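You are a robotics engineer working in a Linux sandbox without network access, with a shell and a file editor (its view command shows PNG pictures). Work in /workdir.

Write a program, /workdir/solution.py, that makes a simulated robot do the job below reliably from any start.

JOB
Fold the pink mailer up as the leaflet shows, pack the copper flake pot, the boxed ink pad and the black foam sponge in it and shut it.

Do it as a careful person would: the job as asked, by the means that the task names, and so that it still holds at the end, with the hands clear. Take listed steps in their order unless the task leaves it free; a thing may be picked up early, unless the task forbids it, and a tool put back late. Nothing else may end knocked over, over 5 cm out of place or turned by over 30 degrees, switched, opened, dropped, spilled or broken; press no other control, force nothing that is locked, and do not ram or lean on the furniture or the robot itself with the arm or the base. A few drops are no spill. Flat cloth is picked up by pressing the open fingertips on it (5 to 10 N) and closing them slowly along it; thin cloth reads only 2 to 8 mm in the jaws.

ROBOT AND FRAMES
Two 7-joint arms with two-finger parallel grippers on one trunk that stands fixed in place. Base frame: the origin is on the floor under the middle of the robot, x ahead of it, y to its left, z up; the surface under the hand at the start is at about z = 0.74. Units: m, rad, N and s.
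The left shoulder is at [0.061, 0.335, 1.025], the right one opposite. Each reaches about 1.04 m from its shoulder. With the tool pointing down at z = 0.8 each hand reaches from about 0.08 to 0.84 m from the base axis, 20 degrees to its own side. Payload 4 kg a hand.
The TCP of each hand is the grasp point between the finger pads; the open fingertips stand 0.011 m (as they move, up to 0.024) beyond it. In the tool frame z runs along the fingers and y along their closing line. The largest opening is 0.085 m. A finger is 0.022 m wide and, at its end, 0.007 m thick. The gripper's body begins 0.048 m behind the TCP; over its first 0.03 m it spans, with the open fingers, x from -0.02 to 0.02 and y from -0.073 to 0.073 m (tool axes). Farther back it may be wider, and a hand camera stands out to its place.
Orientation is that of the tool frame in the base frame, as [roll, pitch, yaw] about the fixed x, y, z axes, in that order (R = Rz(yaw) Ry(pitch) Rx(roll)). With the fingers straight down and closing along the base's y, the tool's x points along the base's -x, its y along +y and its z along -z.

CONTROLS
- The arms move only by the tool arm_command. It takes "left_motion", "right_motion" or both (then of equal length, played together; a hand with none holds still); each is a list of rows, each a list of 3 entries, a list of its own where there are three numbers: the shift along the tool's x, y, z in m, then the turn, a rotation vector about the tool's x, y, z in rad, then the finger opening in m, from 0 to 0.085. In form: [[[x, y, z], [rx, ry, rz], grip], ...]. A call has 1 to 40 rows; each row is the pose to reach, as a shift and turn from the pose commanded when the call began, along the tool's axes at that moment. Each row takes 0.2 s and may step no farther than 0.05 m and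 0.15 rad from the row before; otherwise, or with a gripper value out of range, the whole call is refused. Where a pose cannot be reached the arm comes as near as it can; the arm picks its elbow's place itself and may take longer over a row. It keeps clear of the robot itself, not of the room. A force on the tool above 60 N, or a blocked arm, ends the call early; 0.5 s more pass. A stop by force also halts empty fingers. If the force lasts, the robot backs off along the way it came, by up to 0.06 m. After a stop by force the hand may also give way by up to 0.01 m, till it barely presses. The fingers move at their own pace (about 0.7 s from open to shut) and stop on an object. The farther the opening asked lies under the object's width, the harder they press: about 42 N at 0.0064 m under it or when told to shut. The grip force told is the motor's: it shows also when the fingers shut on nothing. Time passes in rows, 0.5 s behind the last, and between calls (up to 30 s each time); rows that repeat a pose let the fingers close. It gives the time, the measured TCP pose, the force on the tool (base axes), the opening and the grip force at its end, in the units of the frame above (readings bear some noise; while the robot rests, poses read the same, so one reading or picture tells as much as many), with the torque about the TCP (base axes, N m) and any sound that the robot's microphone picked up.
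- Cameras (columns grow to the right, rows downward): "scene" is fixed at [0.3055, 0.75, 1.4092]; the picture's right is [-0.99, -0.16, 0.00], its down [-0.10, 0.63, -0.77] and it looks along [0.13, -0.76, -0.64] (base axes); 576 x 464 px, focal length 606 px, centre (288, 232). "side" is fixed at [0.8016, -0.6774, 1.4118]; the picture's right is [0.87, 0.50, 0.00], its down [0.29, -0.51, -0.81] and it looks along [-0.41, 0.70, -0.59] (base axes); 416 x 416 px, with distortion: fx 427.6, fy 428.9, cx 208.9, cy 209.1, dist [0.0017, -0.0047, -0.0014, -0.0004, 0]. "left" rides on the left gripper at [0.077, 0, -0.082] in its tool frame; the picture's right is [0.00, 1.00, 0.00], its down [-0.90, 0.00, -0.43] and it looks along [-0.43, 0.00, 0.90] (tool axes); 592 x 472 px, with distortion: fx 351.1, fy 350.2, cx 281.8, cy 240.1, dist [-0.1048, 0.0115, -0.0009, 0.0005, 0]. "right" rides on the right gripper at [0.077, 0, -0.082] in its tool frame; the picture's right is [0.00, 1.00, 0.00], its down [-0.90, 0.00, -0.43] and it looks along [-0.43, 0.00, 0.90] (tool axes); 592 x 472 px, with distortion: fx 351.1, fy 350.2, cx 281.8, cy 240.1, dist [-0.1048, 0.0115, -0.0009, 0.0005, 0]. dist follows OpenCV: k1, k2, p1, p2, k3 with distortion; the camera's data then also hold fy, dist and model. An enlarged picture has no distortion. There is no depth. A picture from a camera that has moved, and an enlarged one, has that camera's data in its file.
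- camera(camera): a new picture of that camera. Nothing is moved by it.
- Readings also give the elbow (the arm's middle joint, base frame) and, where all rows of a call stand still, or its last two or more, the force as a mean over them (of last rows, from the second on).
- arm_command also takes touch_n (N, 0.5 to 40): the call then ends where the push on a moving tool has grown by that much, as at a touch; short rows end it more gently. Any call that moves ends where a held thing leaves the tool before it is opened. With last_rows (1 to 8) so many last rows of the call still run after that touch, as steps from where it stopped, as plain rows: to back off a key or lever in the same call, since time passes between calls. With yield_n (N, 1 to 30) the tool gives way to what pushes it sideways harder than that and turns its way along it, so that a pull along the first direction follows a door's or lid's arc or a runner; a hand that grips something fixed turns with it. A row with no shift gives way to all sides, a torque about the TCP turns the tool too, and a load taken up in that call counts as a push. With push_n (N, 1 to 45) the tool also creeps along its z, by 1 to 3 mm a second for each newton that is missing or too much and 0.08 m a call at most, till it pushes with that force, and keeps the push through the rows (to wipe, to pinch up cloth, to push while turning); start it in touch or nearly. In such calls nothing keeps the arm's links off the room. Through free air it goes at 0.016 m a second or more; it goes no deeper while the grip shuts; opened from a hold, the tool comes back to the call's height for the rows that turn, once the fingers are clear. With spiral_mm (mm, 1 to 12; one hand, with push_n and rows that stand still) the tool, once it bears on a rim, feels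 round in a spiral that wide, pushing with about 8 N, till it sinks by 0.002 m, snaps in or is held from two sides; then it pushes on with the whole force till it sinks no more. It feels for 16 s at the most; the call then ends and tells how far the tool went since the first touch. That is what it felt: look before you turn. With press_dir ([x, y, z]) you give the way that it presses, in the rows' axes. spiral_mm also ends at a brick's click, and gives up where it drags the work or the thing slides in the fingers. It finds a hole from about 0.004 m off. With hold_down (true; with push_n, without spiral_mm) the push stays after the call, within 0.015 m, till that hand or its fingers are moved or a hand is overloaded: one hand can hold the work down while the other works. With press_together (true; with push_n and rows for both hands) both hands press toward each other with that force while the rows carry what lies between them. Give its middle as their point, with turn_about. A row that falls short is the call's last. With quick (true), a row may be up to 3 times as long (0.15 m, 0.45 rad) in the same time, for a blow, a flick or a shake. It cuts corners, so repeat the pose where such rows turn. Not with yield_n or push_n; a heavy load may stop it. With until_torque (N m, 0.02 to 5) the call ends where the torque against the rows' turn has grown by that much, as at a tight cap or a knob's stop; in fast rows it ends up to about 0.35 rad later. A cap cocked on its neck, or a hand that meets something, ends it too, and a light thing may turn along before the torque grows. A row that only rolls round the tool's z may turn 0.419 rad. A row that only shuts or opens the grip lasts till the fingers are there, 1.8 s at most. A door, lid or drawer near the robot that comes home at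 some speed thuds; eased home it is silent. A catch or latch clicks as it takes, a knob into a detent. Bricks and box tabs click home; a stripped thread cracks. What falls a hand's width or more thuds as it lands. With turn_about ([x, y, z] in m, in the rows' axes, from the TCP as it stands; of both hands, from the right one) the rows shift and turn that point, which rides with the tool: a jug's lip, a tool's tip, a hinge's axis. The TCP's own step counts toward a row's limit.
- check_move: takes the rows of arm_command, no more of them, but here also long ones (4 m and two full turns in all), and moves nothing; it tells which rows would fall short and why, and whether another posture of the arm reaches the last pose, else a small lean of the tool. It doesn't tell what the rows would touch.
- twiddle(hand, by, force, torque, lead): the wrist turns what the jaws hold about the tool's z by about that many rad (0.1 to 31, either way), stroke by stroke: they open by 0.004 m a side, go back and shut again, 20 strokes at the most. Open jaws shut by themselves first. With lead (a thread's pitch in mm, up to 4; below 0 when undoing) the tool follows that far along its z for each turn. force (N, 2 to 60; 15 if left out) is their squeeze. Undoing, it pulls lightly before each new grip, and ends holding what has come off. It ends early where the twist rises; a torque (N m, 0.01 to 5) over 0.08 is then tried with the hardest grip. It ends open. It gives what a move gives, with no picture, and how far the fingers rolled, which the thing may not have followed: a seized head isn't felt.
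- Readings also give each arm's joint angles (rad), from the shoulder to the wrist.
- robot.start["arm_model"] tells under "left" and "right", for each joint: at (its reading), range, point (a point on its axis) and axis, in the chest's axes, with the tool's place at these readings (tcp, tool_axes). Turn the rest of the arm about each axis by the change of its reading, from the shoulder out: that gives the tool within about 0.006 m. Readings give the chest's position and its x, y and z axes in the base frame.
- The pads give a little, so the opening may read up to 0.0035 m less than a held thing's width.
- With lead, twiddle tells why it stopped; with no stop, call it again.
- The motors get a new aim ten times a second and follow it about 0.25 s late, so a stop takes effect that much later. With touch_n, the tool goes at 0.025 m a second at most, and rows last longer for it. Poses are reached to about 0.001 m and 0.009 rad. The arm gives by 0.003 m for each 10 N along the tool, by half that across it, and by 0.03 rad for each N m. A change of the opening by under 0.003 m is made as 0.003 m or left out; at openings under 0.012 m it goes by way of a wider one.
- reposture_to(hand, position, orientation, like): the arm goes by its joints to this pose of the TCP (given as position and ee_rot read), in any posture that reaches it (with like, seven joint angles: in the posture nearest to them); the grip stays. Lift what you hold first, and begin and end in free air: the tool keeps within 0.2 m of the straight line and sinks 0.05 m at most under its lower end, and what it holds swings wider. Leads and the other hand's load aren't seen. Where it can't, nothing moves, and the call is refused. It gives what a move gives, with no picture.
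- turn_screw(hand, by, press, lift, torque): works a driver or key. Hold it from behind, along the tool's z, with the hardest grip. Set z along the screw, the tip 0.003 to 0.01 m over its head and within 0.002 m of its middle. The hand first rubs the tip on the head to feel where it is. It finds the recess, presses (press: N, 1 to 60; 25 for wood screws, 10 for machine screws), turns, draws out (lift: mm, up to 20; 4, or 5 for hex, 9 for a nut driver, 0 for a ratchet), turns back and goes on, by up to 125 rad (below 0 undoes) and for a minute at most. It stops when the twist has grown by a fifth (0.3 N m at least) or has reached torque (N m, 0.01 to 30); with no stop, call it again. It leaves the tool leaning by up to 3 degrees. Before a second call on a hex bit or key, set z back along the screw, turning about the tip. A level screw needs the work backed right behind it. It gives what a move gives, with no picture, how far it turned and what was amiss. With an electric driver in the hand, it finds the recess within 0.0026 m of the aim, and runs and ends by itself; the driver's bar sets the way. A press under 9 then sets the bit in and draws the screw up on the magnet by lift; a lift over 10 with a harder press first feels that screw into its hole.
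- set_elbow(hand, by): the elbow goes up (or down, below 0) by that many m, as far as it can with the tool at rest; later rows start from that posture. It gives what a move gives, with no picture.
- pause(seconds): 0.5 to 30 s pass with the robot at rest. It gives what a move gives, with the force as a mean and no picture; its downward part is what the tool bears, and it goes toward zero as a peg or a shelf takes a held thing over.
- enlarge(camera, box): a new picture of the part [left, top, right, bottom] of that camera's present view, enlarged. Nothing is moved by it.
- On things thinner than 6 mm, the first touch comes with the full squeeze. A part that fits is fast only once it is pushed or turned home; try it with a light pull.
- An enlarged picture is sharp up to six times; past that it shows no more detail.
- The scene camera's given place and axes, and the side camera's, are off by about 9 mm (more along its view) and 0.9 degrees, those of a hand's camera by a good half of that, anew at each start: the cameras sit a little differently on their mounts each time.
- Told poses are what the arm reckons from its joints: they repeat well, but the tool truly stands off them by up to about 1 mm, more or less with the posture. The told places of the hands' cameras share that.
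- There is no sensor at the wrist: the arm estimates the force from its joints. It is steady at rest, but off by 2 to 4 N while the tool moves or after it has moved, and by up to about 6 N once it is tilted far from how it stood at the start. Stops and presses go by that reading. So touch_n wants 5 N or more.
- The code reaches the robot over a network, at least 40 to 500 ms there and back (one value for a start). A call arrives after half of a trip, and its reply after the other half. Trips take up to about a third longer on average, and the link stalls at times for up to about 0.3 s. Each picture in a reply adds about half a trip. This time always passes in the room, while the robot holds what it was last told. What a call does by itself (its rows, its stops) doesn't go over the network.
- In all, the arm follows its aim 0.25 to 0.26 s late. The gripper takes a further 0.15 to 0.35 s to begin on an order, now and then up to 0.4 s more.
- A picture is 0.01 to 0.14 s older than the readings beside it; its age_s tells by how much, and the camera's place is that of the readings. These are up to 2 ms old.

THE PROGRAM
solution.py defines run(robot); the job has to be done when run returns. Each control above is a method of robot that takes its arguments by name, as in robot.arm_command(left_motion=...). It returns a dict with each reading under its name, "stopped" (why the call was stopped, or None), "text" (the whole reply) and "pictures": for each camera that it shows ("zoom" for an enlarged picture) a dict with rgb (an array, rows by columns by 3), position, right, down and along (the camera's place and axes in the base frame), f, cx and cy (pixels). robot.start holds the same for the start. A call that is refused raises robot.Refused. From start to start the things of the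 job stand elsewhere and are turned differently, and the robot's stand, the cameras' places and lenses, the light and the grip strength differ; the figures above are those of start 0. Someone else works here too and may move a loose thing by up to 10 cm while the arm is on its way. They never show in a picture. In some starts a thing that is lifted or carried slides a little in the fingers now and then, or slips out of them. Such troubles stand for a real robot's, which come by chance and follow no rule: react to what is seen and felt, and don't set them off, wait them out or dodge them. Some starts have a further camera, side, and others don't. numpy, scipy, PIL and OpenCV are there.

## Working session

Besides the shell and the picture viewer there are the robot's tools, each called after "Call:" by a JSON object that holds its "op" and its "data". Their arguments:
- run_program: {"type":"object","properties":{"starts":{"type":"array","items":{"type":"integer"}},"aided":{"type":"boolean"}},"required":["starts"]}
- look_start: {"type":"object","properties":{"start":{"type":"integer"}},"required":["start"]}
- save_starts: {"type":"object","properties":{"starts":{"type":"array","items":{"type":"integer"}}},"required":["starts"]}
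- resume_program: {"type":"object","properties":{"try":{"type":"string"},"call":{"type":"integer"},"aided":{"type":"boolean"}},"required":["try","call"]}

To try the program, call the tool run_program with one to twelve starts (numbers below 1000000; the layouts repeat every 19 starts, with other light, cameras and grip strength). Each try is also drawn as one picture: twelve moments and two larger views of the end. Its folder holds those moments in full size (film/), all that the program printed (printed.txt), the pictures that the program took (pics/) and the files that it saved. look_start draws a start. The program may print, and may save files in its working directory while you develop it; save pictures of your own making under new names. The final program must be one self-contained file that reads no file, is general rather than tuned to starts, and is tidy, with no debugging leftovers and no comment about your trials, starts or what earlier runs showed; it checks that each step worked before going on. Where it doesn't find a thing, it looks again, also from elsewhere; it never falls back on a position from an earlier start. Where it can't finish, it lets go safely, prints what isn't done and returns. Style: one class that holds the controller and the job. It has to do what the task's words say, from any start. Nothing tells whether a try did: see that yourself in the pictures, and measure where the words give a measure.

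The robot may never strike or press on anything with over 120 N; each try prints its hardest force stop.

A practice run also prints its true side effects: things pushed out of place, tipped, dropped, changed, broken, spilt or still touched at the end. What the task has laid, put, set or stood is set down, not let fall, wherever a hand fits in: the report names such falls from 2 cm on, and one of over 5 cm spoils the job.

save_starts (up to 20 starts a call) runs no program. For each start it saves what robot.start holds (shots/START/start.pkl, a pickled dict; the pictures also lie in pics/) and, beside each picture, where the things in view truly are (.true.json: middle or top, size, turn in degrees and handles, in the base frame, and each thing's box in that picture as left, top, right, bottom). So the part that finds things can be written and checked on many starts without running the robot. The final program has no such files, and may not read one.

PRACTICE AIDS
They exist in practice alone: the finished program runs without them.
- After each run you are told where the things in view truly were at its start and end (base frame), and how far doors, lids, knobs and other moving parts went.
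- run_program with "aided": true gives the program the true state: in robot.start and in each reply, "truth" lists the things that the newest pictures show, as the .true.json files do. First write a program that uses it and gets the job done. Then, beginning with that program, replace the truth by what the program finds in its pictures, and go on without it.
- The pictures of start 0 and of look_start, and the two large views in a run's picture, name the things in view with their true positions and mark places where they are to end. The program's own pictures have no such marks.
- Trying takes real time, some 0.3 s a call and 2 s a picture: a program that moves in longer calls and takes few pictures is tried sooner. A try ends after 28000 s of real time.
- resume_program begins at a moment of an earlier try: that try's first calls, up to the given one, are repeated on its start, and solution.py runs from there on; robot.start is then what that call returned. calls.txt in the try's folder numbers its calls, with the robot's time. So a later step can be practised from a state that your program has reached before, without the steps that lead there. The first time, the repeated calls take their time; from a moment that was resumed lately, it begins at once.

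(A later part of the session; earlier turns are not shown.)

View /workdir/tmp/top.jpg

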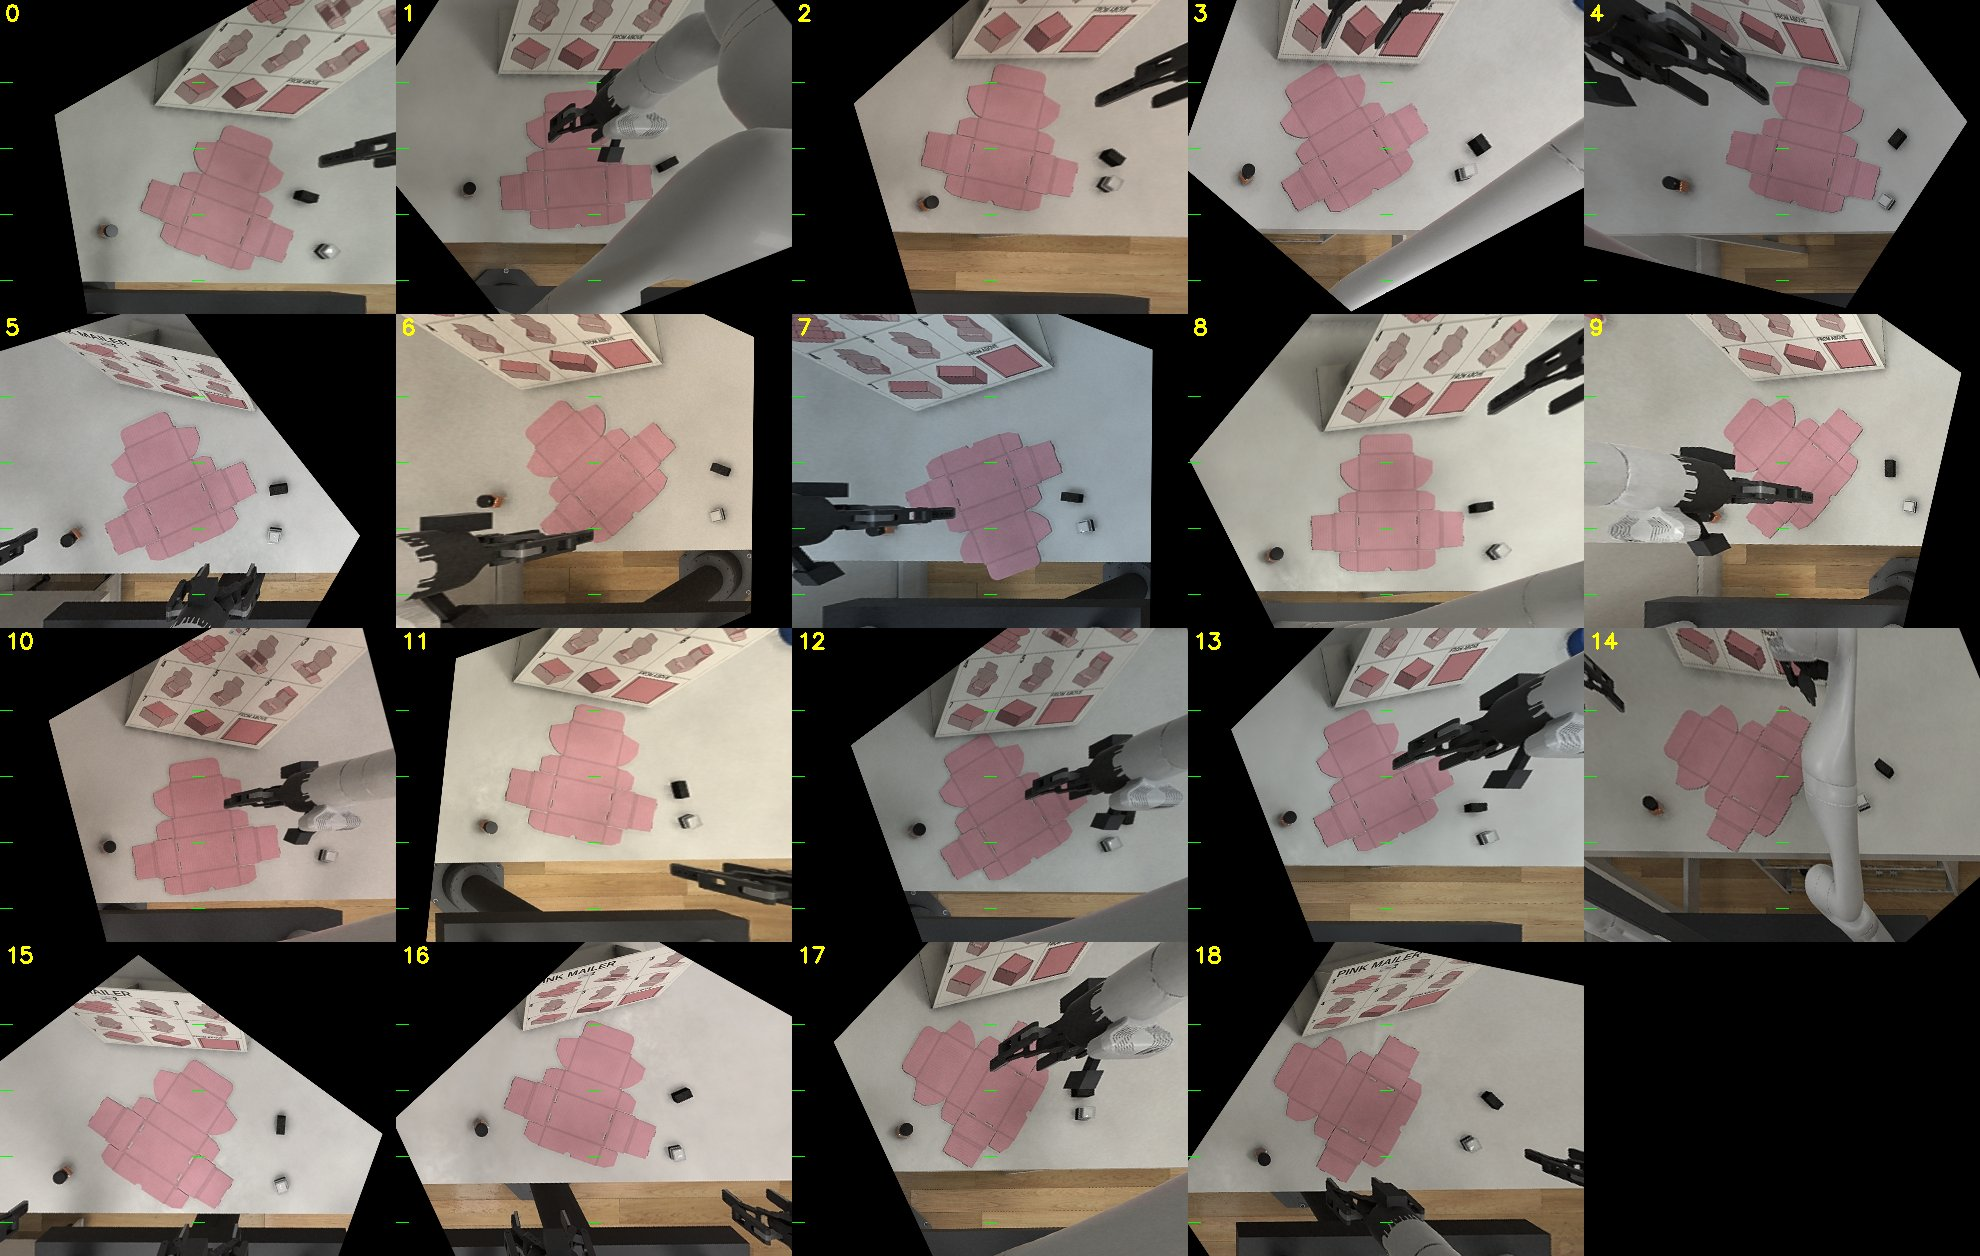

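```bash
cd /workdir && cat dev/core.py && wc -l dev/*.py
```

```text
import cv2
import numpy as np
from scipy.spatial.transform import Rotation

A = np.array
DOWN = np.diag([-1.0, 1.0, -1.0])
LEFT, RIGHT = 1, -1
HAND = {LEFT: "left", RIGHT: "right"}
OPEN = 0.085
CARD = 0.003


def rot(axis, degrees):
    return Rotation.from_euler(axis, degrees, degrees=True).as_matrix()


def blank_panels():
    """The mailer's panels: name -> (parent, hinge point, hinge axis, outline).

    Coordinates are those of the flat blank: u runs from the middle of the base
    toward the lid, v to the left. A positive turn about the axis folds inward.
    """
    def oblong(u0, u1, v0, v1):
        return [(u0, v0), (u1, v0), (u1, v1), (u0, v1)]

    tuck = [(229.5, 77.5), (270, 77.5), (282, 71), (286.5, 59)]
    panels = {
        "base": (None, (0, 0), (0, 1), oblong(-56.5, 56.5, -93.5, 93.5)),
        "front": ("base", (-56.5, 0), (0, 1), oblong(-120, -56.5, -90, 90)),
        "back": ("base", (56.5, 0), (0, -1), oblong(56.5, 120, -90, 90)),
        "lid": ("back", (120, 0), (0, -1), oblong(120, 229.5, -82, 82)),
        "tuck": ("lid", (229.5, 0), (0, -1), tuck + [(u, -v) for u, v in tuck[::-1]]),
    }
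    ear = [(117.5, 90), (115.5, 119), (102, 142.5), (63, 142.5), (60, 139), (60, 90)]
    wing = [(123, 82), (126, 94), (132, 105), (141, 117), (152, 127), (168, 136.5),
            (204, 136.5), (223, 82)]
    for s in HAND:
        for name, parent, hinge, outline in (
                ("front ear", "front", 90, [(-u, v) for u, v in ear]),
                ("back ear", "back", 90, ear),
                ("outer", "base", 93.5, oblong(-58, 58, 93.5, 156.5)),
                ("top", ("outer", s), 156.5, oblong(-54, 54, 156.5, 163.5)),
                ("inner", ("top", s), 163.5, [(-54, 163.5), (54, 163.5), (51.5, 224), (-51.5, 224)]),
                ("wing", "lid", 82, wing)):
            panels[name, s] = (parent, (0, s * hinge), (s, 0), [(u, s * v) for u, v in outline])
    return {name: (parent, A([*point, 1.5]) / 1000, A([*axis, 0.0]), A(outline) / 1000)
            for name, (parent, point, axis, outline) in panels.items()}


PANELS = blank_panels()


def panel_frame(name, folds):
    """Turn and shift that carry a panel from the flat blank to its folded place."""
    parent, point, axis, _ = PANELS[name]
    if parent is None:
        return np.eye(3), np.zeros(3)
    turn, shift = panel_frame(parent, folds)
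    own = cv2.Rodrigues(axis * np.radians(folds.get(name, 0.0)))[0]
    return turn @ own, shift + turn @ (point - own @ point)


def tool(s, yaw, out=0.0, back=0.0):
    """Fingers down, spun by yaw, the hand leaning to side s and toward the lid."""
    return rot("x", -s * out) @ rot("y", back) @ rot("z", s * yaw) @ DOWN


def finger_length(grip):
    """How far the fingertips stand beyond the TCP."""
    return float(np.interp(grip, [0, 0.02, 0.04, 0.055, 0.07, 0.085],
                           [0.024, 0.024, 0.0224, 0.0199, 0.016, 0.0108]))


def finger_reach(turn, grip, way):
    """How far the fingertips' foremost corner stands out from their middle along way."""
    x, y, z = turn.T @ way
    return 0.011 * abs(x) + max((grip / 2 + 0.004) * abs(y), (grip / 2 + 0.0067) * abs(y) - 0.001 * z)


class Job:
    def __init__(self, robot):
        self.robot = robot
        self.reply = robot.start
        self.aim = {s: (*self.measured(s), float(np.clip(self.opening(s), 0, OPEN))) for s in HAND}
        self.origin = A([0.45, 0.0, 0.74])
        self.axes = np.eye(3)
        self.clicks = 0

    # ---- arms

    def measured(self, s):
        angles = self.reply[HAND[s] + "_ee_rot"]
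        return A(self.reply[HAND[s] + "_position"]), Rotation.from_euler("xyz", angles).as_matrix()

    def opening(self, s):
        return self.reply[HAND[s] + "_opening"]

    @staticmethod
    def swing_and_spin(s, turn):
        """Split an orientation into its lean and a spin within the wrist's range."""
        axis = np.cross([0, 0, -1.0], turn[:, 2])
        size = np.linalg.norm(axis)
        swing = axis * (np.arctan2(size, -turn[2, 2]) / size if size > 1e-9 else 0)
        flat = cv2.Rodrigues(swing)[0].T @ turn @ DOWN
        spin = np.degrees(np.arctan2(flat[1, 0], flat[0, 0]))
        return swing, s * ((s * spin + 45) % 360 - 45)

    def rows(self, s, stops, step, pace=0.12):
        """Poses from the present aim through the stops, at most step and pace apart."""
        poses, last = [], self.aim[s]
        for stop in stops:
            (swing0, spin0), (swing1, spin1) = (self.swing_and_spin(s, p[1]) for p in (last, stop))
            angle = np.linalg.norm(swing1 - swing0) + np.radians(abs(spin1 - spin0))
            count = int(max(np.linalg.norm(stop[0] - last[0]) / step, angle / pace)) + 1
            for k in np.arange(1, count + 1) / count:
                turn = cv2.Rodrigues(swing0 + k * (swing1 - swing0))[0] @ rot("z", spin0 + k * (spin1 - spin0)) @ DOWN
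                poses.append((last[0] + k * (stop[0] - last[0]), turn, stop[2]))
            last = stop
        return poses

    def move(self, stops, step=0.04, pace=0.12, **options):
        """Lead each hand through its stops. Tells whether the move ran to its end."""
        paths = {s: self.rows(s, own, step, pace) for s, own in stops.items()}
        length = max(map(len, paths.values()))
        for first in range(0, length, 40):
            motions = {}
            for s, path in paths.items():
                part = (path + path[-1:] * length)[first:min(length, first + 40)]
                place, turn, _ = self.aim[s]
                motions[HAND[s] + "_motion"] = [
                    [(turn.T @ (p - place)).tolist(), Rotation.from_matrix(turn.T @ r).as_rotvec().tolist(), float(g)]
                    for p, r, g in part]
                self.aim[s] = part[-1]
            self.reply = self.robot.arm_command(**motions, **options)
            self.clicks += sum(line.count("click") for line in self.reply["text"].splitlines() if line.startswith("heard"))
            if self.reply["stopped"] or "out of reach" in self.reply["text"]:
                for s in HAND if self.reply["stopped"] else paths:
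                    self.aim[s] = (*self.measured(s), self.aim[s][2])
                return False
        return True

    def go(self, s, *stops, **options):
        return self.move({s: stops}, **options)

    def grip(self, s, grip):
        return self.go(s, *[(*self.aim[s][:2], grip)] * 4)

    # ---- poses, given in the mailer's frame

    def at(self, tip, turn, grip, offset=(0, 0, 0)):
        """The pose that puts the middle of the fingertips (plus offset, in tool axes) at tip."""
        turn = self.axes @ turn
        return self.origin + self.axes @ A(tip, float) - turn @ (A(offset) + [0, 0, finger_length(grip)]), turn, grip

    def against(self, point, way, turn, grip):
        """The pose in which the fingertips, pushing along way, just reach point."""
        way = A(way, float)
        return self.at(A(point) - way * finger_reach(turn, grip, way), turn, grip)

    def behind(self, panel, uv, folds, turn, grip=0.0, gap=0.0):
        """The fingertips on the outer face of a panel, at its flat coordinates uv."""
        frame, shift = panel_frame(panel, folds)
        return self.against(frame @ [*uv, -gap] + shift, frame[:, 2], turn, grip)

    def astride(self, s, panel, uv, folds, slant, grip, gap=0.0, flip=1):
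        """The fingertips either side of a wall at uv, come from its free edge and slant degrees from side s."""
        _, _, axis, _ = PANELS[panel]
        frame, shift = panel_frame(panel, folds)
        outward = np.cross([0, 0, 1.0], axis)
        z = -np.cos(np.radians(slant)) * outward - np.sin(np.radians(slant)) * A([0, s, 0])
        y = A([0, 0, -flip * s * axis[1]])
        return self.at(frame @ (A([*uv, CARD / 2]) - gap * z) + shift, frame @ np.c_[np.cross(y, z), y, z], grip)

    @staticmethod
    def raised(pose, height):
        return pose[0] + [0, 0, height], pose[1], pose[2]

    @staticmethod
    def drawn_back(pose, distance):
        return pose[0] - distance * pose[1][:, 2], pose[1], pose[2]
  180 dev/core.py
   62 dev/dbg.py
   26 dev/e1.py
   23 dev/e2.py
   21 dev/e3.py
   19 dev/e4.py
   15 dev/e5.py
   18 dev/e6.py
   15 dev/e7.py
  113 dev/geo.py
   90 dev/lib.py
   45 dev/mock.py
  220 dev/st.py
  220 dev/st_046.py
    9 dev/x1.py
   23 dev/x2.py
 1099 total
```

```bash
cd /workdir && cat dev/st.py
```

```text
    # ---- folds

    def park(self, *sides):
        """Hands straight up, then out to their own sides."""
        self.move({s: [self.raised(self.aim[s], max(0.0, 1.0 - self.aim[s][0][2])),
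                       (A([0.42, s * 0.36, 1.02]), tool(s, 90), self.aim[s][2])] for s in sides})

    def settle_arms(self):
        for s in HAND:
            self.go(s, (A([0.42, s * 0.36, 1.05]), *self.aim[s][1:]))
            turn = tool(s, 90)
            self.reply = self.robot.reposture_to(
                hand=HAND[s], position=[0.42, s * 0.36, 1.05], orientation=Rotation.from_matrix(turn).as_euler("xyz").tolist(),
                like=[0.0, 0.25, 0.0, 1.6, 0.0, 1.3, 1.5])
            self.aim[s] = (A([0.42, s * 0.36, 1.05]), turn, self.aim[s][2])

    def force(self, s):
        return A(self.reply[HAND[s] + "_wrist_force"])

    def bear_down(self, s, newtons):
        """Lower a hand that is in touch until it presses with about that force."""
        for _ in range(4):
            missing = newtons - self.force(s)[2]
            if missing < 3:
                break
            self.go(s, self.raised(self.aim[s], -min(missing / 2800, 0.012)), step=0.006)

    def hold_down(self, s, uv, turn, newtons, grip=OPEN):
        pose = self.against([*uv, CARD], [0, 0, -1], turn, grip)
        self.go(s, self.raised(pose, 0.16), self.raised(pose, 0.005))
        self.go(s, self.raised(pose, -0.008), step=0.006)
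        self.bear_down(s, newtons)

    def ease_off(self, s):
        """Take the load off a pressing hand, then lift it."""
        pose = (*self.measured(s), self.aim[s][2])
        self.go(s, self.raised(pose, 0.005), step=0.01)
        self.go(s, self.raised(pose, 0.02))

    def lift_front_edge(self, s):
        turn = tool(s, 90, back=3)
        def tip(angle, radius, height=-0.0015):
            a = np.radians(angle)
            return self.at([-0.0632 - radius * np.cos(a), s * 0.035, height + radius * np.sin(a)], turn, 0.0)
        self.go(s, tip(0, 0.07, 0.12), tip(0, 0.07, 0.006))
        self.go(s, tip(0, 0.07), tip(0, 0.048), step=0.004)
        self.go(s, *[tip(a, 0.048) for a in range(5, 56, 10)], step=0.004)
        self.go(s, tip(55, 0.07), tip(40, 0.1), step=0.02)

    def raise_front(self, s, to):
        turn = tool(s, 90, back=-25)
        floor = [self.against([u, s * 0.035, z], [0, 0, -1], turn, 0.0) for u, z in ((-0.14, 0.04), (-0.135, 0.0005), (-0.112, 0.0005))]
        arc = [self.behind("front", (-0.107, s * 0.035), {"front": a}, turn) for a in np.linspace(20, to, 10)]
        self.go(s, *floor, *arc, step=0.015)
        return arc

    def pinch_front(self, s, v=0.06, slant=10.0, fold=85.0):
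        """Take the front wall by its faces, as a handle; that stands it up and draws the base along."""
        def pose(grip=0.0, gap=0.0):
            return *self.astride(s, "front", (-0.085, s * v), {"front": fold}, slant, 0.0, gap)[:2], grip
        lean = np.cos(np.radians(self.folds["front"])) - np.cos(np.radians(fold))
        self.origin = self.origin - 0.045 * lean * self.axes[:, 0]
        self.go(s, self.raised(pose(0.05, 0.05), 0.06), pose(0.05, 0.05), pose(0.05))
        self.grip(s, 0.0)
        return pose

    def rolled(self, pose, s, degrees, edge=0.145):
        """A pose carried round the blank's edge on side s, which lifts the other side."""
        turn = self.axes @ rot("x", -s * degrees) @ self.axes.T
        pivot = self.origin + self.axes @ [0, s * edge, 0]
        return pivot + turn @ (pose[0] - pivot), turn @ pose[1], pose[2]

    def let_go(self, s, grip=0.04, distance=0.06):
        self.grip(s, grip)
        self.go(s, self.drawn_back(self.aim[s], distance))

    def raise_back(self, s):
        """Side s folds the back wall up; the other hand holds the front wall at first."""
        def pose(fold, grip, gap=0.0, roll=0.0):
            return self.rolled((*self.astride(s, "back", (0.1, s * 0.082), {"back": fold}, 62, 0.0, gap)[:2], grip), -s, roll)
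        level = self.aim[-s]
        ready = pose(0, 0.05, 0.08, 17)
        self.move({-s: [self.rolled(level, -s, 17)], s: [self.raised(ready, 0.1)]})
        self.go(s, ready, pose(0, 0.05, 0, 17))
        self.grip(s, 0.0)
        for fold, roll in ((15, 17), (30, 11), (45, 5), (60, 0)):
            self.move({s: [pose(fold, 0.0, 0, roll)], -s: [self.rolled(level, -s, roll)]}, pace=0.07)
        self.let_go(-s); self.park(-s)
        self.go(s, pose(75, 0.0), pose(90, 0.0))
        self.origin, self.axes = A([0.49, 0.0, 0.74]), np.eye(3)
        self.go(s, *[pose(a, 0.0) for a in np.linspace(90, 138, 6)], step=0.02)
        self.go(s, *[pose(a, 0.0) for a in np.linspace(130, 75, 6)])
        self.let_go(s, distance=0.08)

    def hold_front(self, s):
        pose = self.pinch_front(s)
        self.origin, self.axes = A([0.49, 0.0, 0.74]), np.eye(3)
        self.go(s, pose(), step=0.02)

    def fold_ear(self, s, wall, upright, first, last=178):
        """Push an ear right round against its wall, so that it stays square when it springs back."""
        ear = (wall + " ear", s)

        def pose(fold):
            if wall == "front":
                u, out, back = -0.09, np.interp(fold, [-60, 20], [0, 48]), np.interp(fold, [-60, 20, 175], [0, 15, 20])
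            else:
                u, out, back = 0.086, np.interp(fold, [0, 175], [60, 56]), np.interp(fold, [0, 175], [0, -12])
            return self.behind(ear, (u, s * 0.127), {wall: upright, ear: fold}, tool(s, 20, out, back))

        self.go(s, self.raised(self.drawn_back(pose(first), 0.06), 0.03), self.drawn_back(pose(first), 0.06), pose(first))
        self.go(s, *map(pose, np.linspace(first, last, 15)), step=0.02); self.rep('ear'); self.truth('ear',set=False)
        self.go(s, pose(150), pose(120), pose(90), self.drawn_back(pose(80), 0.07), step=0.02)

    def lid_pose(self, s, fold, grip=0.0, gap=0.0):
        folds = {"back": fold, "lid": np.interp(fold, [55, 87], [0, 3.5])}
        return *self.astride(s, "lid", (0.2, s * 0.072), folds, 70, 0.0, gap)[:2], grip

    def hold_lid(self, s, to):
        start = self.folds["back"]
        self.go(s, self.raised(self.lid_pose(s, start, 0.06, 0.09), 0.05), self.lid_pose(s, start, 0.06, 0.09), self.lid_pose(s, start, 0.06))
        self.grip(s, 0.0)
        self.go(s, *[self.lid_pose(s, a) for a in np.linspace(start, to, 4)], step=0.02); self.rep('up'); self.truth('up',set=False)

    def side_finger(self, s, point, lean, grip=0.0):
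        """The pose with the inner fingertip at point and the hand leaning outward."""
        return self.at(point, tool(s, 0 if grip else 10, out=lean), grip, (0, -s * (grip / 2 + 0.003), 0))

    @staticmethod
    def side_spot(s, outer, curl):
        """Where a fingertip bears on the inner wall as the side is rolled."""
        frame, shift = panel_frame(("inner", s), {("outer", s): outer, ("top", s): curl / 2, ("inner", s): curl / 2})
        return frame @ [-0.012, s * 0.2, -0.003] + shift

    def side_astride(self, s, curl):
        point, lean = self.side_spot(s, 90, curl), np.interp(curl, [50, 90, 135, 180], [58, 36, 14, 0])
        return self.side_finger(s, point, lean, (0.098 - s * point[1]) / np.cos(np.radians(lean)) - 0.006)

    def raise_side(self, s):
        """Sweep side s up and over until the jaws are astride it; the other hand tips the blank to let a finger under."""
        level = self.aim[-s]
        ready, under = (self.side_finger(s, [-0.012, s * v, 0.012], 52) for v in (0.245, 0.2))
        arc = [self.side_finger(s, self.side_spot(s, a, a / 2), 52) for a in (22, 36, 50)]
        arc += [self.side_finger(s, self.side_spot(s, 50 + 38 * k, 25 + 25 * k), 52 + 6 * k, 0.012 + 0.045 * k) for k in np.linspace(0, 1, 10)]
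        self.move({-s: [self.rolled(level, -s, 7)], s: [self.raised(ready, 0.08), ready]})
        self.go(s, under, step=0.02)
        self.move({-s: [level], s: arc[:1]}, step=0.015)
        self.go(s, *arc[1:], step=0.02); self.rep('88'); self.truth('88',set=False)
        self.go(-s, *[self.lid_pose(-s, a) for a in (87,)], step=0.01); self.rep('B'); self.truth('B',set=False)

    def lock_side(self, s):
        for a,c in ((55,100),(105,165),(170,180)):
            self.go(s,*[self.side_astride(s,k) for k in range(a,c+1,5)]); self.rep(str(c)); self.truth(str(c),set=False)
        self.grip(s, 0.0); self.rep('shut'); self.truth('shut',set=False)

    def seat_tabs(self, s):
        """Rock the pinching hand: outward lifts the tabs over the base, back again draws them down into the slots."""
        def pose(lean, grip=0.0):
            return *self.at([-0.012, s * 0.0902, 0.03], tool(s, 0, out=lean), 0.0)[:2], grip
        for _ in range(4):
            self.go(s, pose(6), pace=0.04); self.rep('ride',s)
            self.go(s, pose(10, 0.022))
            self.grip(s, 0.0)
            self.go(s, pose(0), pace=0.04); self.rep('seat',s); self.truth('seat',set=False)
            if self.clicks >= 2:
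                return True
        return False

    def fold_tuck(self, s):
        def pose(fold):
            return self.behind("tuck", (0.272, s * 0.03), {"back": 87, "lid": 3.5, "tuck": fold}, tool(s, 90, out=15))
        self.go(s, self.raised(pose(-25), 0.06), pose(-25))
        self.go(s, *map(pose, np.linspace(-25, 118, 10)), step=0.02); self.rep('tuck',s); self.truth('tuck',set=False)
        self.go(s, pose(90), pose(60), self.raised(pose(45), 0.04), step=0.02)

    def fold_wing(self, s, folds):
        """One finger leads the wing round while the other backs the lid, until the two are pinched flat."""
        lid, corner = panel_frame("lid", folds)
        turn = lid @ rot("y", 90) @ tool(s, 90, out=75)

        def pose(fold):
            a = np.radians(fold)
            inward, aside = 0.04 * np.sin(a) - 0.004 * np.cos(a), 0.04 * np.cos(a) + 0.003 * np.sin(a)
            grip = max(inward, 0.0) + 0.001
            return self.at(lid @ [0.183, s * (0.082 + aside), min(inward, 0) + grip / 2 - 0.001] + corner, turn, grip if grip > 0.012 else 0.0)

        self.go(s, self.raised(self.drawn_back(pose(-30), 0.05), 0.12), self.drawn_back(pose(-30), 0.05), pose(-30))
        self.go(s, *map(pose, np.linspace(-30, 100, 14)), step=0.02); self.rep('w100'); self.truth('w100',set=False)
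        self.go(s, *map(pose, np.linspace(105, 175, 15)), step=0.02); self.grip(s, 0.0); self.rep('w175'); self.truth('w175',set=False)
        self.go(s, *map(pose, np.linspace(165, 80, 8)), self.drawn_back(pose(80), 0.04), step=0.02)

    def steady_box(self, s):
        """Two fingertips press on the outer edge of a side wall's top, clear of the lid's way."""
        pose = self.at([-0.02, s * 0.099, 0.0655], tool(s, 270, out=15), 0.05)
        self.go(s, self.raised(pose, 0.1), self.raised(pose, 0.008))
        self.go(s, self.raised(pose, -0.003), step=0.005)
        self.bear_down(s, 18)

    def over_corner(self, s, lid, tuck, on_tuck, on_lid):
        """One fingertip on the tuck flap and the other on the lid, at these distances from their crease."""
        folds = {"back": 89, "lid": lid, "tuck": tuck}
        front, back = (frame @ [0.2295 + distance, s * 0.03, 0] + shift
                       for (frame, shift), distance in ((panel_frame("tuck", folds), on_tuck), (panel_frame("lid", folds), -on_lid)))
        span = back - front
        lean, grip = min(np.degrees(np.arctan2(-span[2], span[0])), np.interp(lid, [5, 35], [0, 20])), np.linalg.norm(span)
        return self.at(front + rot("y", lean) @ [grip / 2, 0, 0], tool(s, 270, back=lean), grip)

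    def shut_lid(self, s):
        stages = A([(-12, 50, 0.018, 0.02), (0, 59, 0.018, 0.02), (15, 62, 0.02, 0.02), (30, 70, 0.025, 0.025), (42, 90, 0.03, 0.032),
                    (52, 107, 0.032, 0.038), (60, 110, 0.032, 0.04), (68, 107, 0.027, 0.04), (75, 102, 0.018, 0.04)])
        poses = [self.over_corner(s, *stage) for stage in stages]
        self.go(s, self.raised(poses[0], 0.04), poses[0])
        for k in (2,4,6,8):
            self.go(s, *poses[k-1:k+1], step=0.008, pace=0.06); self.rep('lid'); self.see('lid%d'%stages[k][0],set=False,size=0.15,q=(0,0,0.08))
        def press(lid):
            frame, shift = panel_frame("lid", {"back": 89, "lid": lid})
            return self.at(frame @ [0.195, s * 0.03, 0] + shift - [0.032, 0, 0], tool(s, 270), 0.06)
        self.go(s, press(76), press(85), press(93), step=0.006); self.rep('home'); self.see('home',set=False,size=0.15)
        self.go(s, self.raised(press(90), 0.05), step=0.01)
```

```bash
cd /workdir && cat dev/dbg.py dev/x1.py dev/mock.py dev/mk2.sh; cat tmp/m4.py
```

```text
import pickle
from PIL import Image
SHORT={'front wall':'F','back wall':'B','lid':'lid','tuck flap':'tuck','left lid wing':'Lw','right lid wing':'Rw','left front ear':'Lfe','right front ear':'Rfe','left back ear':'Lbe','right back ear':'Rbe','left outer wall':'Lo','left wall top':'Lt','left inner wall':'Li','right outer wall':'Ro','right wall top':'Rt','right inner wall':'Ri'}
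KEY={'F':'front','B':'back','lid':'lid','tuck':'tuck'}
for _S,_s in(('L',1),('R',-1)):
    for _a,_b in(('w','wing'),('fe','front ear'),('be','back ear'),('o','outer'),('t','top'),('i','inner')): KEY[_S+_a]=(_b,_s)
def f3(v,k=1000): return '['+' '.join('%.1f'%(x*k) for x in v)+']'
class _R:
    def __init__(s,r): s._r=r; s.start=r.start; s.Refused=r.Refused; s.n=0; s.T={}; s.fresh={}
    def __getattr__(s,k):
        f=getattr(s._r,k)
        def g(**kw):
            r=f(**kw); s.n+=1
            s.fresh={t['name']:t for t in r.get('truth') or []}; s.T.update(s.fresh)
            for l in r['text'].split('\n'):
                if any(w in l for w in('sound','heard','click','thud','micro','out of reach','short','keeps clear','stopped')): print('   >>',s.n,l[:200])
            if 'out of reach' in r['text'] and k=='arm_command': print(np.degrees(r['left_joint angles']).round(),np.degrees(r['right_joint angles']).round()); raise SystemExit
            return r
        return g
class Dev(Job):
    def __init__(s,robot):
        r=_R(robot)
        if 'left_position' not in r.start: r.start=r.pause(seconds=0.5)
        Job.__init__(s,r); s.shots=[]; s.cams={}; s.folds={}
    def truth(s,tag='',cams=('scene','side'),set=True,size=0.2,q=(0.02,0,0.05),show=None,fold=False):
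        T={}
        for cam in cams:
            if cam==show:
                if cam not in s.cams: s.cams[cam]=s.robot.camera(camera=cam)['pictures'][cam]; T.update(s.robot.fresh)
                if 'pink mailer' in T and set: s.origin=A([*T['pink mailer']['centre'][:2],0.74])
                c=s.cams[cam]; d=s.origin+s.axes@A(q)-c['position']; z=d@c['along']; x=c['cx']+c['f']*(d@c['right'])/z; y=c['cy']+c['f']*(d@c['down'])/z; w=c['f']*size/z
                H,Wd=c['rgb'].shape[:2]
                r=s.robot.enlarge(camera=cam,box=[int(max(0,x-w)),int(max(0,y-w*.8)),int(min(Wd,x+w)),int(min(H,y+w*.8))]); im=r['pictures']['zoom']['rgb']
                im=cv2.resize(np.ascontiguousarray(im),(480,384),interpolation=cv2.INTER_AREA); cv2.putText(im,tag,(5,20),0,0.7,(255,255,0),2); s.shots.append(im)
            else: s.robot.camera(camera=cam)
            T.update(s.robot.fresh)
        an={SHORT[k[12:]]:t['now'] for k,t in T.items() if 'now' in t and k[12:] in SHORT}
        m=T.get('pink mailer')
        for w in('left','right'):
            t=T.get('pink mailer %s lid wing'%w)
            if t and m and 'B' not in an and abs(an.get('lid',0))<3 and abs(t['now'])<5:
                q=rot('z',-m['yaw']-90)@(A(t['centre'])-m['centre']); an['B~']=np.degrees(np.arctan2(q[2],q[0]-0.0565))
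        if fold: s.folds.update({KEY[k.strip('~')]:v for k,v in an.items()})
        if m and set: s.origin=A([*m['centre'][:2],0.74]); s.axes=rot('z',m['yaw']+90)
        print('  #%d'%s.robot.n,tag,' '.join('%s=%.0f'%kv for kv in sorted(an.items()) if abs(kv[1])>0.7),(m['centre'],m['yaw']+90,m['tilt']) if m else '')
    def see(s,tag,cam='side',**kw): s.truth(tag,show=cam,**kw)
    def where(s,h):
        p,R=s.measured(h); return s.axes.T@(p+R@A([0,0,finger_length(s.aim[h][2])])-s.origin)
    def rep(s,tag,*hs):
        print(tag,'#%d t=%.0f'%(s.robot.n,s.reply['clock']),*['%s %s e%s F%s g%.1f'%(HAND[k][0],f3(s.where(k)),f3(s.axes.T@(s.measured(k)[0]-s.aim[k][0])),f3(s.axes.T@A(s.reply[HAND[k]+'_wrist_force']),1),s.opening(k)*1000) for k in hs or HAND])
    def joints(s,h): print(HAND[h],np.degrees(s.reply[HAND[h]+'_joint angles']).round())
    def sheet(s):
        for k in range(0,len(s.shots),12):
            S=s.shots[k:k+12]; c=min(len(S),4 if len(S)>6 else 3); Wd=np.zeros((384*((len(S)+c-1)//c),480*c,3),np.uint8)
            for j,im in enumerate(S): Wd[j//c*384:j//c*384+384,j%c*480:j%c*480+480]=im
            Image.fromarray(Wd).save('sheet%d.jpg'%(k//12),quality=88)
def run(robot):
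    b=Dev(robot)
    try: exp(b)
    except SystemExit: print('ABORT')
    finally: b.sheet()
def exp(b):
    b.folds={'front':87,'back':87}; b.origin=A([0.487,0.001,0.74]); s=RIGHT
    b.aim[RIGHT]=(*b.aim[RIGHT][:2],0.0)
    b.park(LEFT); b.let_go(RIGHT,distance=0.09); b.park(RIGHT); b.truth('free',fold=True); b.hold_lid(LEFT,87)
    p=b.at([-0.012,s*0.0902,0.03],tool(s,0),0.0)
    b.go(s,(*b.raised(p,0.12)[:2],0.04),(*p[:2],0.04)); b.grip(s,0.0); b.seat_tabs(s); b.let_go(s); b.park(s); b.truth('locked')
    b.fold_tuck(s); b.park(s); b.truth('tuck'); b.fold_wing(s,{'back':87,'lid':3.5}); b.park(s); b.let_go(LEFT,distance=0.09); b.park(LEFT); b.see('free',fold=True)
    b.steady_box(RIGHT); b.rep('anchor'); b.fold_wing(LEFT,{'back':87,'lid':0}); b.park(LEFT); b.see('wings',set=False)
    b.shut_lid(LEFT); b.see('off',set=False); b.ease_off(RIGHT); b.park(LEFT,RIGHT); b.robot.pause(seconds=5); b.see('end',size=0.13); b.see('end',cam='scene',size=0.13)
"""kinematic stand-in for the robot: reach checks only"""
import sys; sys.path[:0]=['/workdir','/workdir/dev']
import numpy as np, geo
from scipy.spatial.transform import Rotation as Rot
A=np.array; np.set_printoptions(suppress=True,linewidth=170)
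class Refused(Exception): pass
class Mock:
    Refused=Refused
    def __init__(s,q=None,verbose=True):
        s.q={h:A(geo.AM[h]['at'],float) for h in('left','right')} if q is None else {h:A(v,float) for h,v in q.items()}
        s.aim={h:geo.fk(h,s.q[h])[:2] for h in s.q}; s.g={h:0.085 for h in s.q}; s.t=0; s.n=0; s.bad=0; s.verbose=verbose; s.log=[]; s.start=s.read()
    def read(s,text=''):
        r={'text':text,'stopped':None,'clock':s.t,'pictures':{}}
        for h in s.q:
            p,R=s.aim[h]; r.update({h+'_position':p.tolist(),h+'_ee_rot':Rot.from_matrix(R).as_euler('xyz').tolist(),h+'_opening':max(s.g[h],0.002),h+'_wrist_force':[0,0,50.],h+'_joint angles':s.q[h].tolist(),h+'_ft_torque':[0,0,0]})
        return r
    def arm_command(s,left_motion=None,right_motion=None,**kw):
        s.n+=1; out=[]
        for h,m in(('left',left_motion),('right',right_motion)):
            if not m: continue
            p0,R0=s.aim[h]; worst=0; Q=[]
            for d,w,g in m:
                p=p0+R0@A(d); R=R0@Rot.from_rotvec(w).as_matrix(); s.q[h],e=geo.ik(h,s.q[h],p,R,8); worst=max(worst,e); Q.append(s.q[h]); s.g[h]=g
                s.log.append((s.n,h,p,R,g))
            s.aim[h]=(p,R); Q=np.degrees(Q); mar=np.minimum(Q-np.degrees(geo.LIM[:,0]),np.degrees(geo.LIM[:,1])-Q).min(0)
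            s.bad+=worst>0.003
            if s.verbose or worst>0.003: out.append('%s %s near:J%d %.0f |J6|min %.0f%s'%(h[0],Q[-1].round().astype(int),mar.argmin()+1,mar.min(),np.abs(Q[:,5]).min(),' SHORT %.3f'%worst if worst>0.003 else ''))
        s.t+=0.2*len(left_motion or right_motion)+0.7
        if out and s.verbose is not None:
            f=sys._getframe(1)
            while f.f_code.co_name in('move','go','grip','g'): f=f.f_back
            print(s.n,f.f_code.co_name,*out)
        return s.read()
    def reposture_to(s,hand,position,orientation,like):
        R=Rot.from_euler('xyz',orientation).as_matrix(); s.q[hand],e=geo.ik(hand,like,A(position),R,40,null=0); s.aim[hand]=(A(position),R); s.t+=3
        if s.verbose: print('reposture',hand,np.degrees(s.q[hand]).round(),round(e,3))
        return s.read()
    def pause(s,seconds): return s.read()
def job(x=0.48,y=0.0,heading=0,verbose=True):
    import solution as sol
    class J(sol.Job):
        def see(s,*a,**k): pass
        truth=rep=joints=see
    m=Mock(verbose=verbose); j=J(m); j.origin=A([x,y,0.74]); j.axes=geo.rz(heading); j.folds={'front':75,'back':69}
    return j,m,sol
#!/bin/bash
cd /workdir; cat dev/core.py dev/st.py dev/dbg.py dev/$1.py > solution.py; python3 -m py_compile solution.py
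import sys; sys.path[:0]=['/workdir/dev']; from mock import *
j,m,sol=job(0.487); j.folds={'front':85,'back':87}
m.verbose=None; j.settle_arms(); j.hold_lid(1,87); m.verbose=True; s=-1
def show(n0,h,ang,step=4):
    L=[x for x in m.log if x[0]>n0 and x[1]==h]
    for x in L[::step]: print('   ',x[0],(x[2]-j.origin).round(3),round(x[4],3),geo.clear({h:(x[2]-j.origin,x[3],x[4])},ang,0.004))
j.fold_tuck(s); j.park(s); j.fold_wing(s,{'back':87,'lid':3.5}); j.park(s); j.park(1); j.steady_box(-1); j.fold_wing(1,{'back':87}); j.park(1); j.shut_lid(1)
box={'F':87,'B':89,'Lo':90,'Lt':81,'Li':99,'Ro':90,'Rt':81,'Ri':99,'Lfe':90,'Rfe':90,'Lbe':90,'Rbe':90,'Lw':92,'Rw':92}
an=j.aim[-1]; an=(an[0]-j.origin,an[1],an[2]); j.origin=np.zeros(3)
for st in [(0, 59, 0.018, 0.02),(30, 70, 0.025, 0.025), (52, 107, 0.032, 0.038), (68, 107, 0.027, 0.04), (75, 102, 0.018, 0.04)]:
    print(st,geo.clear({'left':j.over_corner(1,*st),'right':an},dict(box,lid=st[0],tuck=st[1]),0.005))
```

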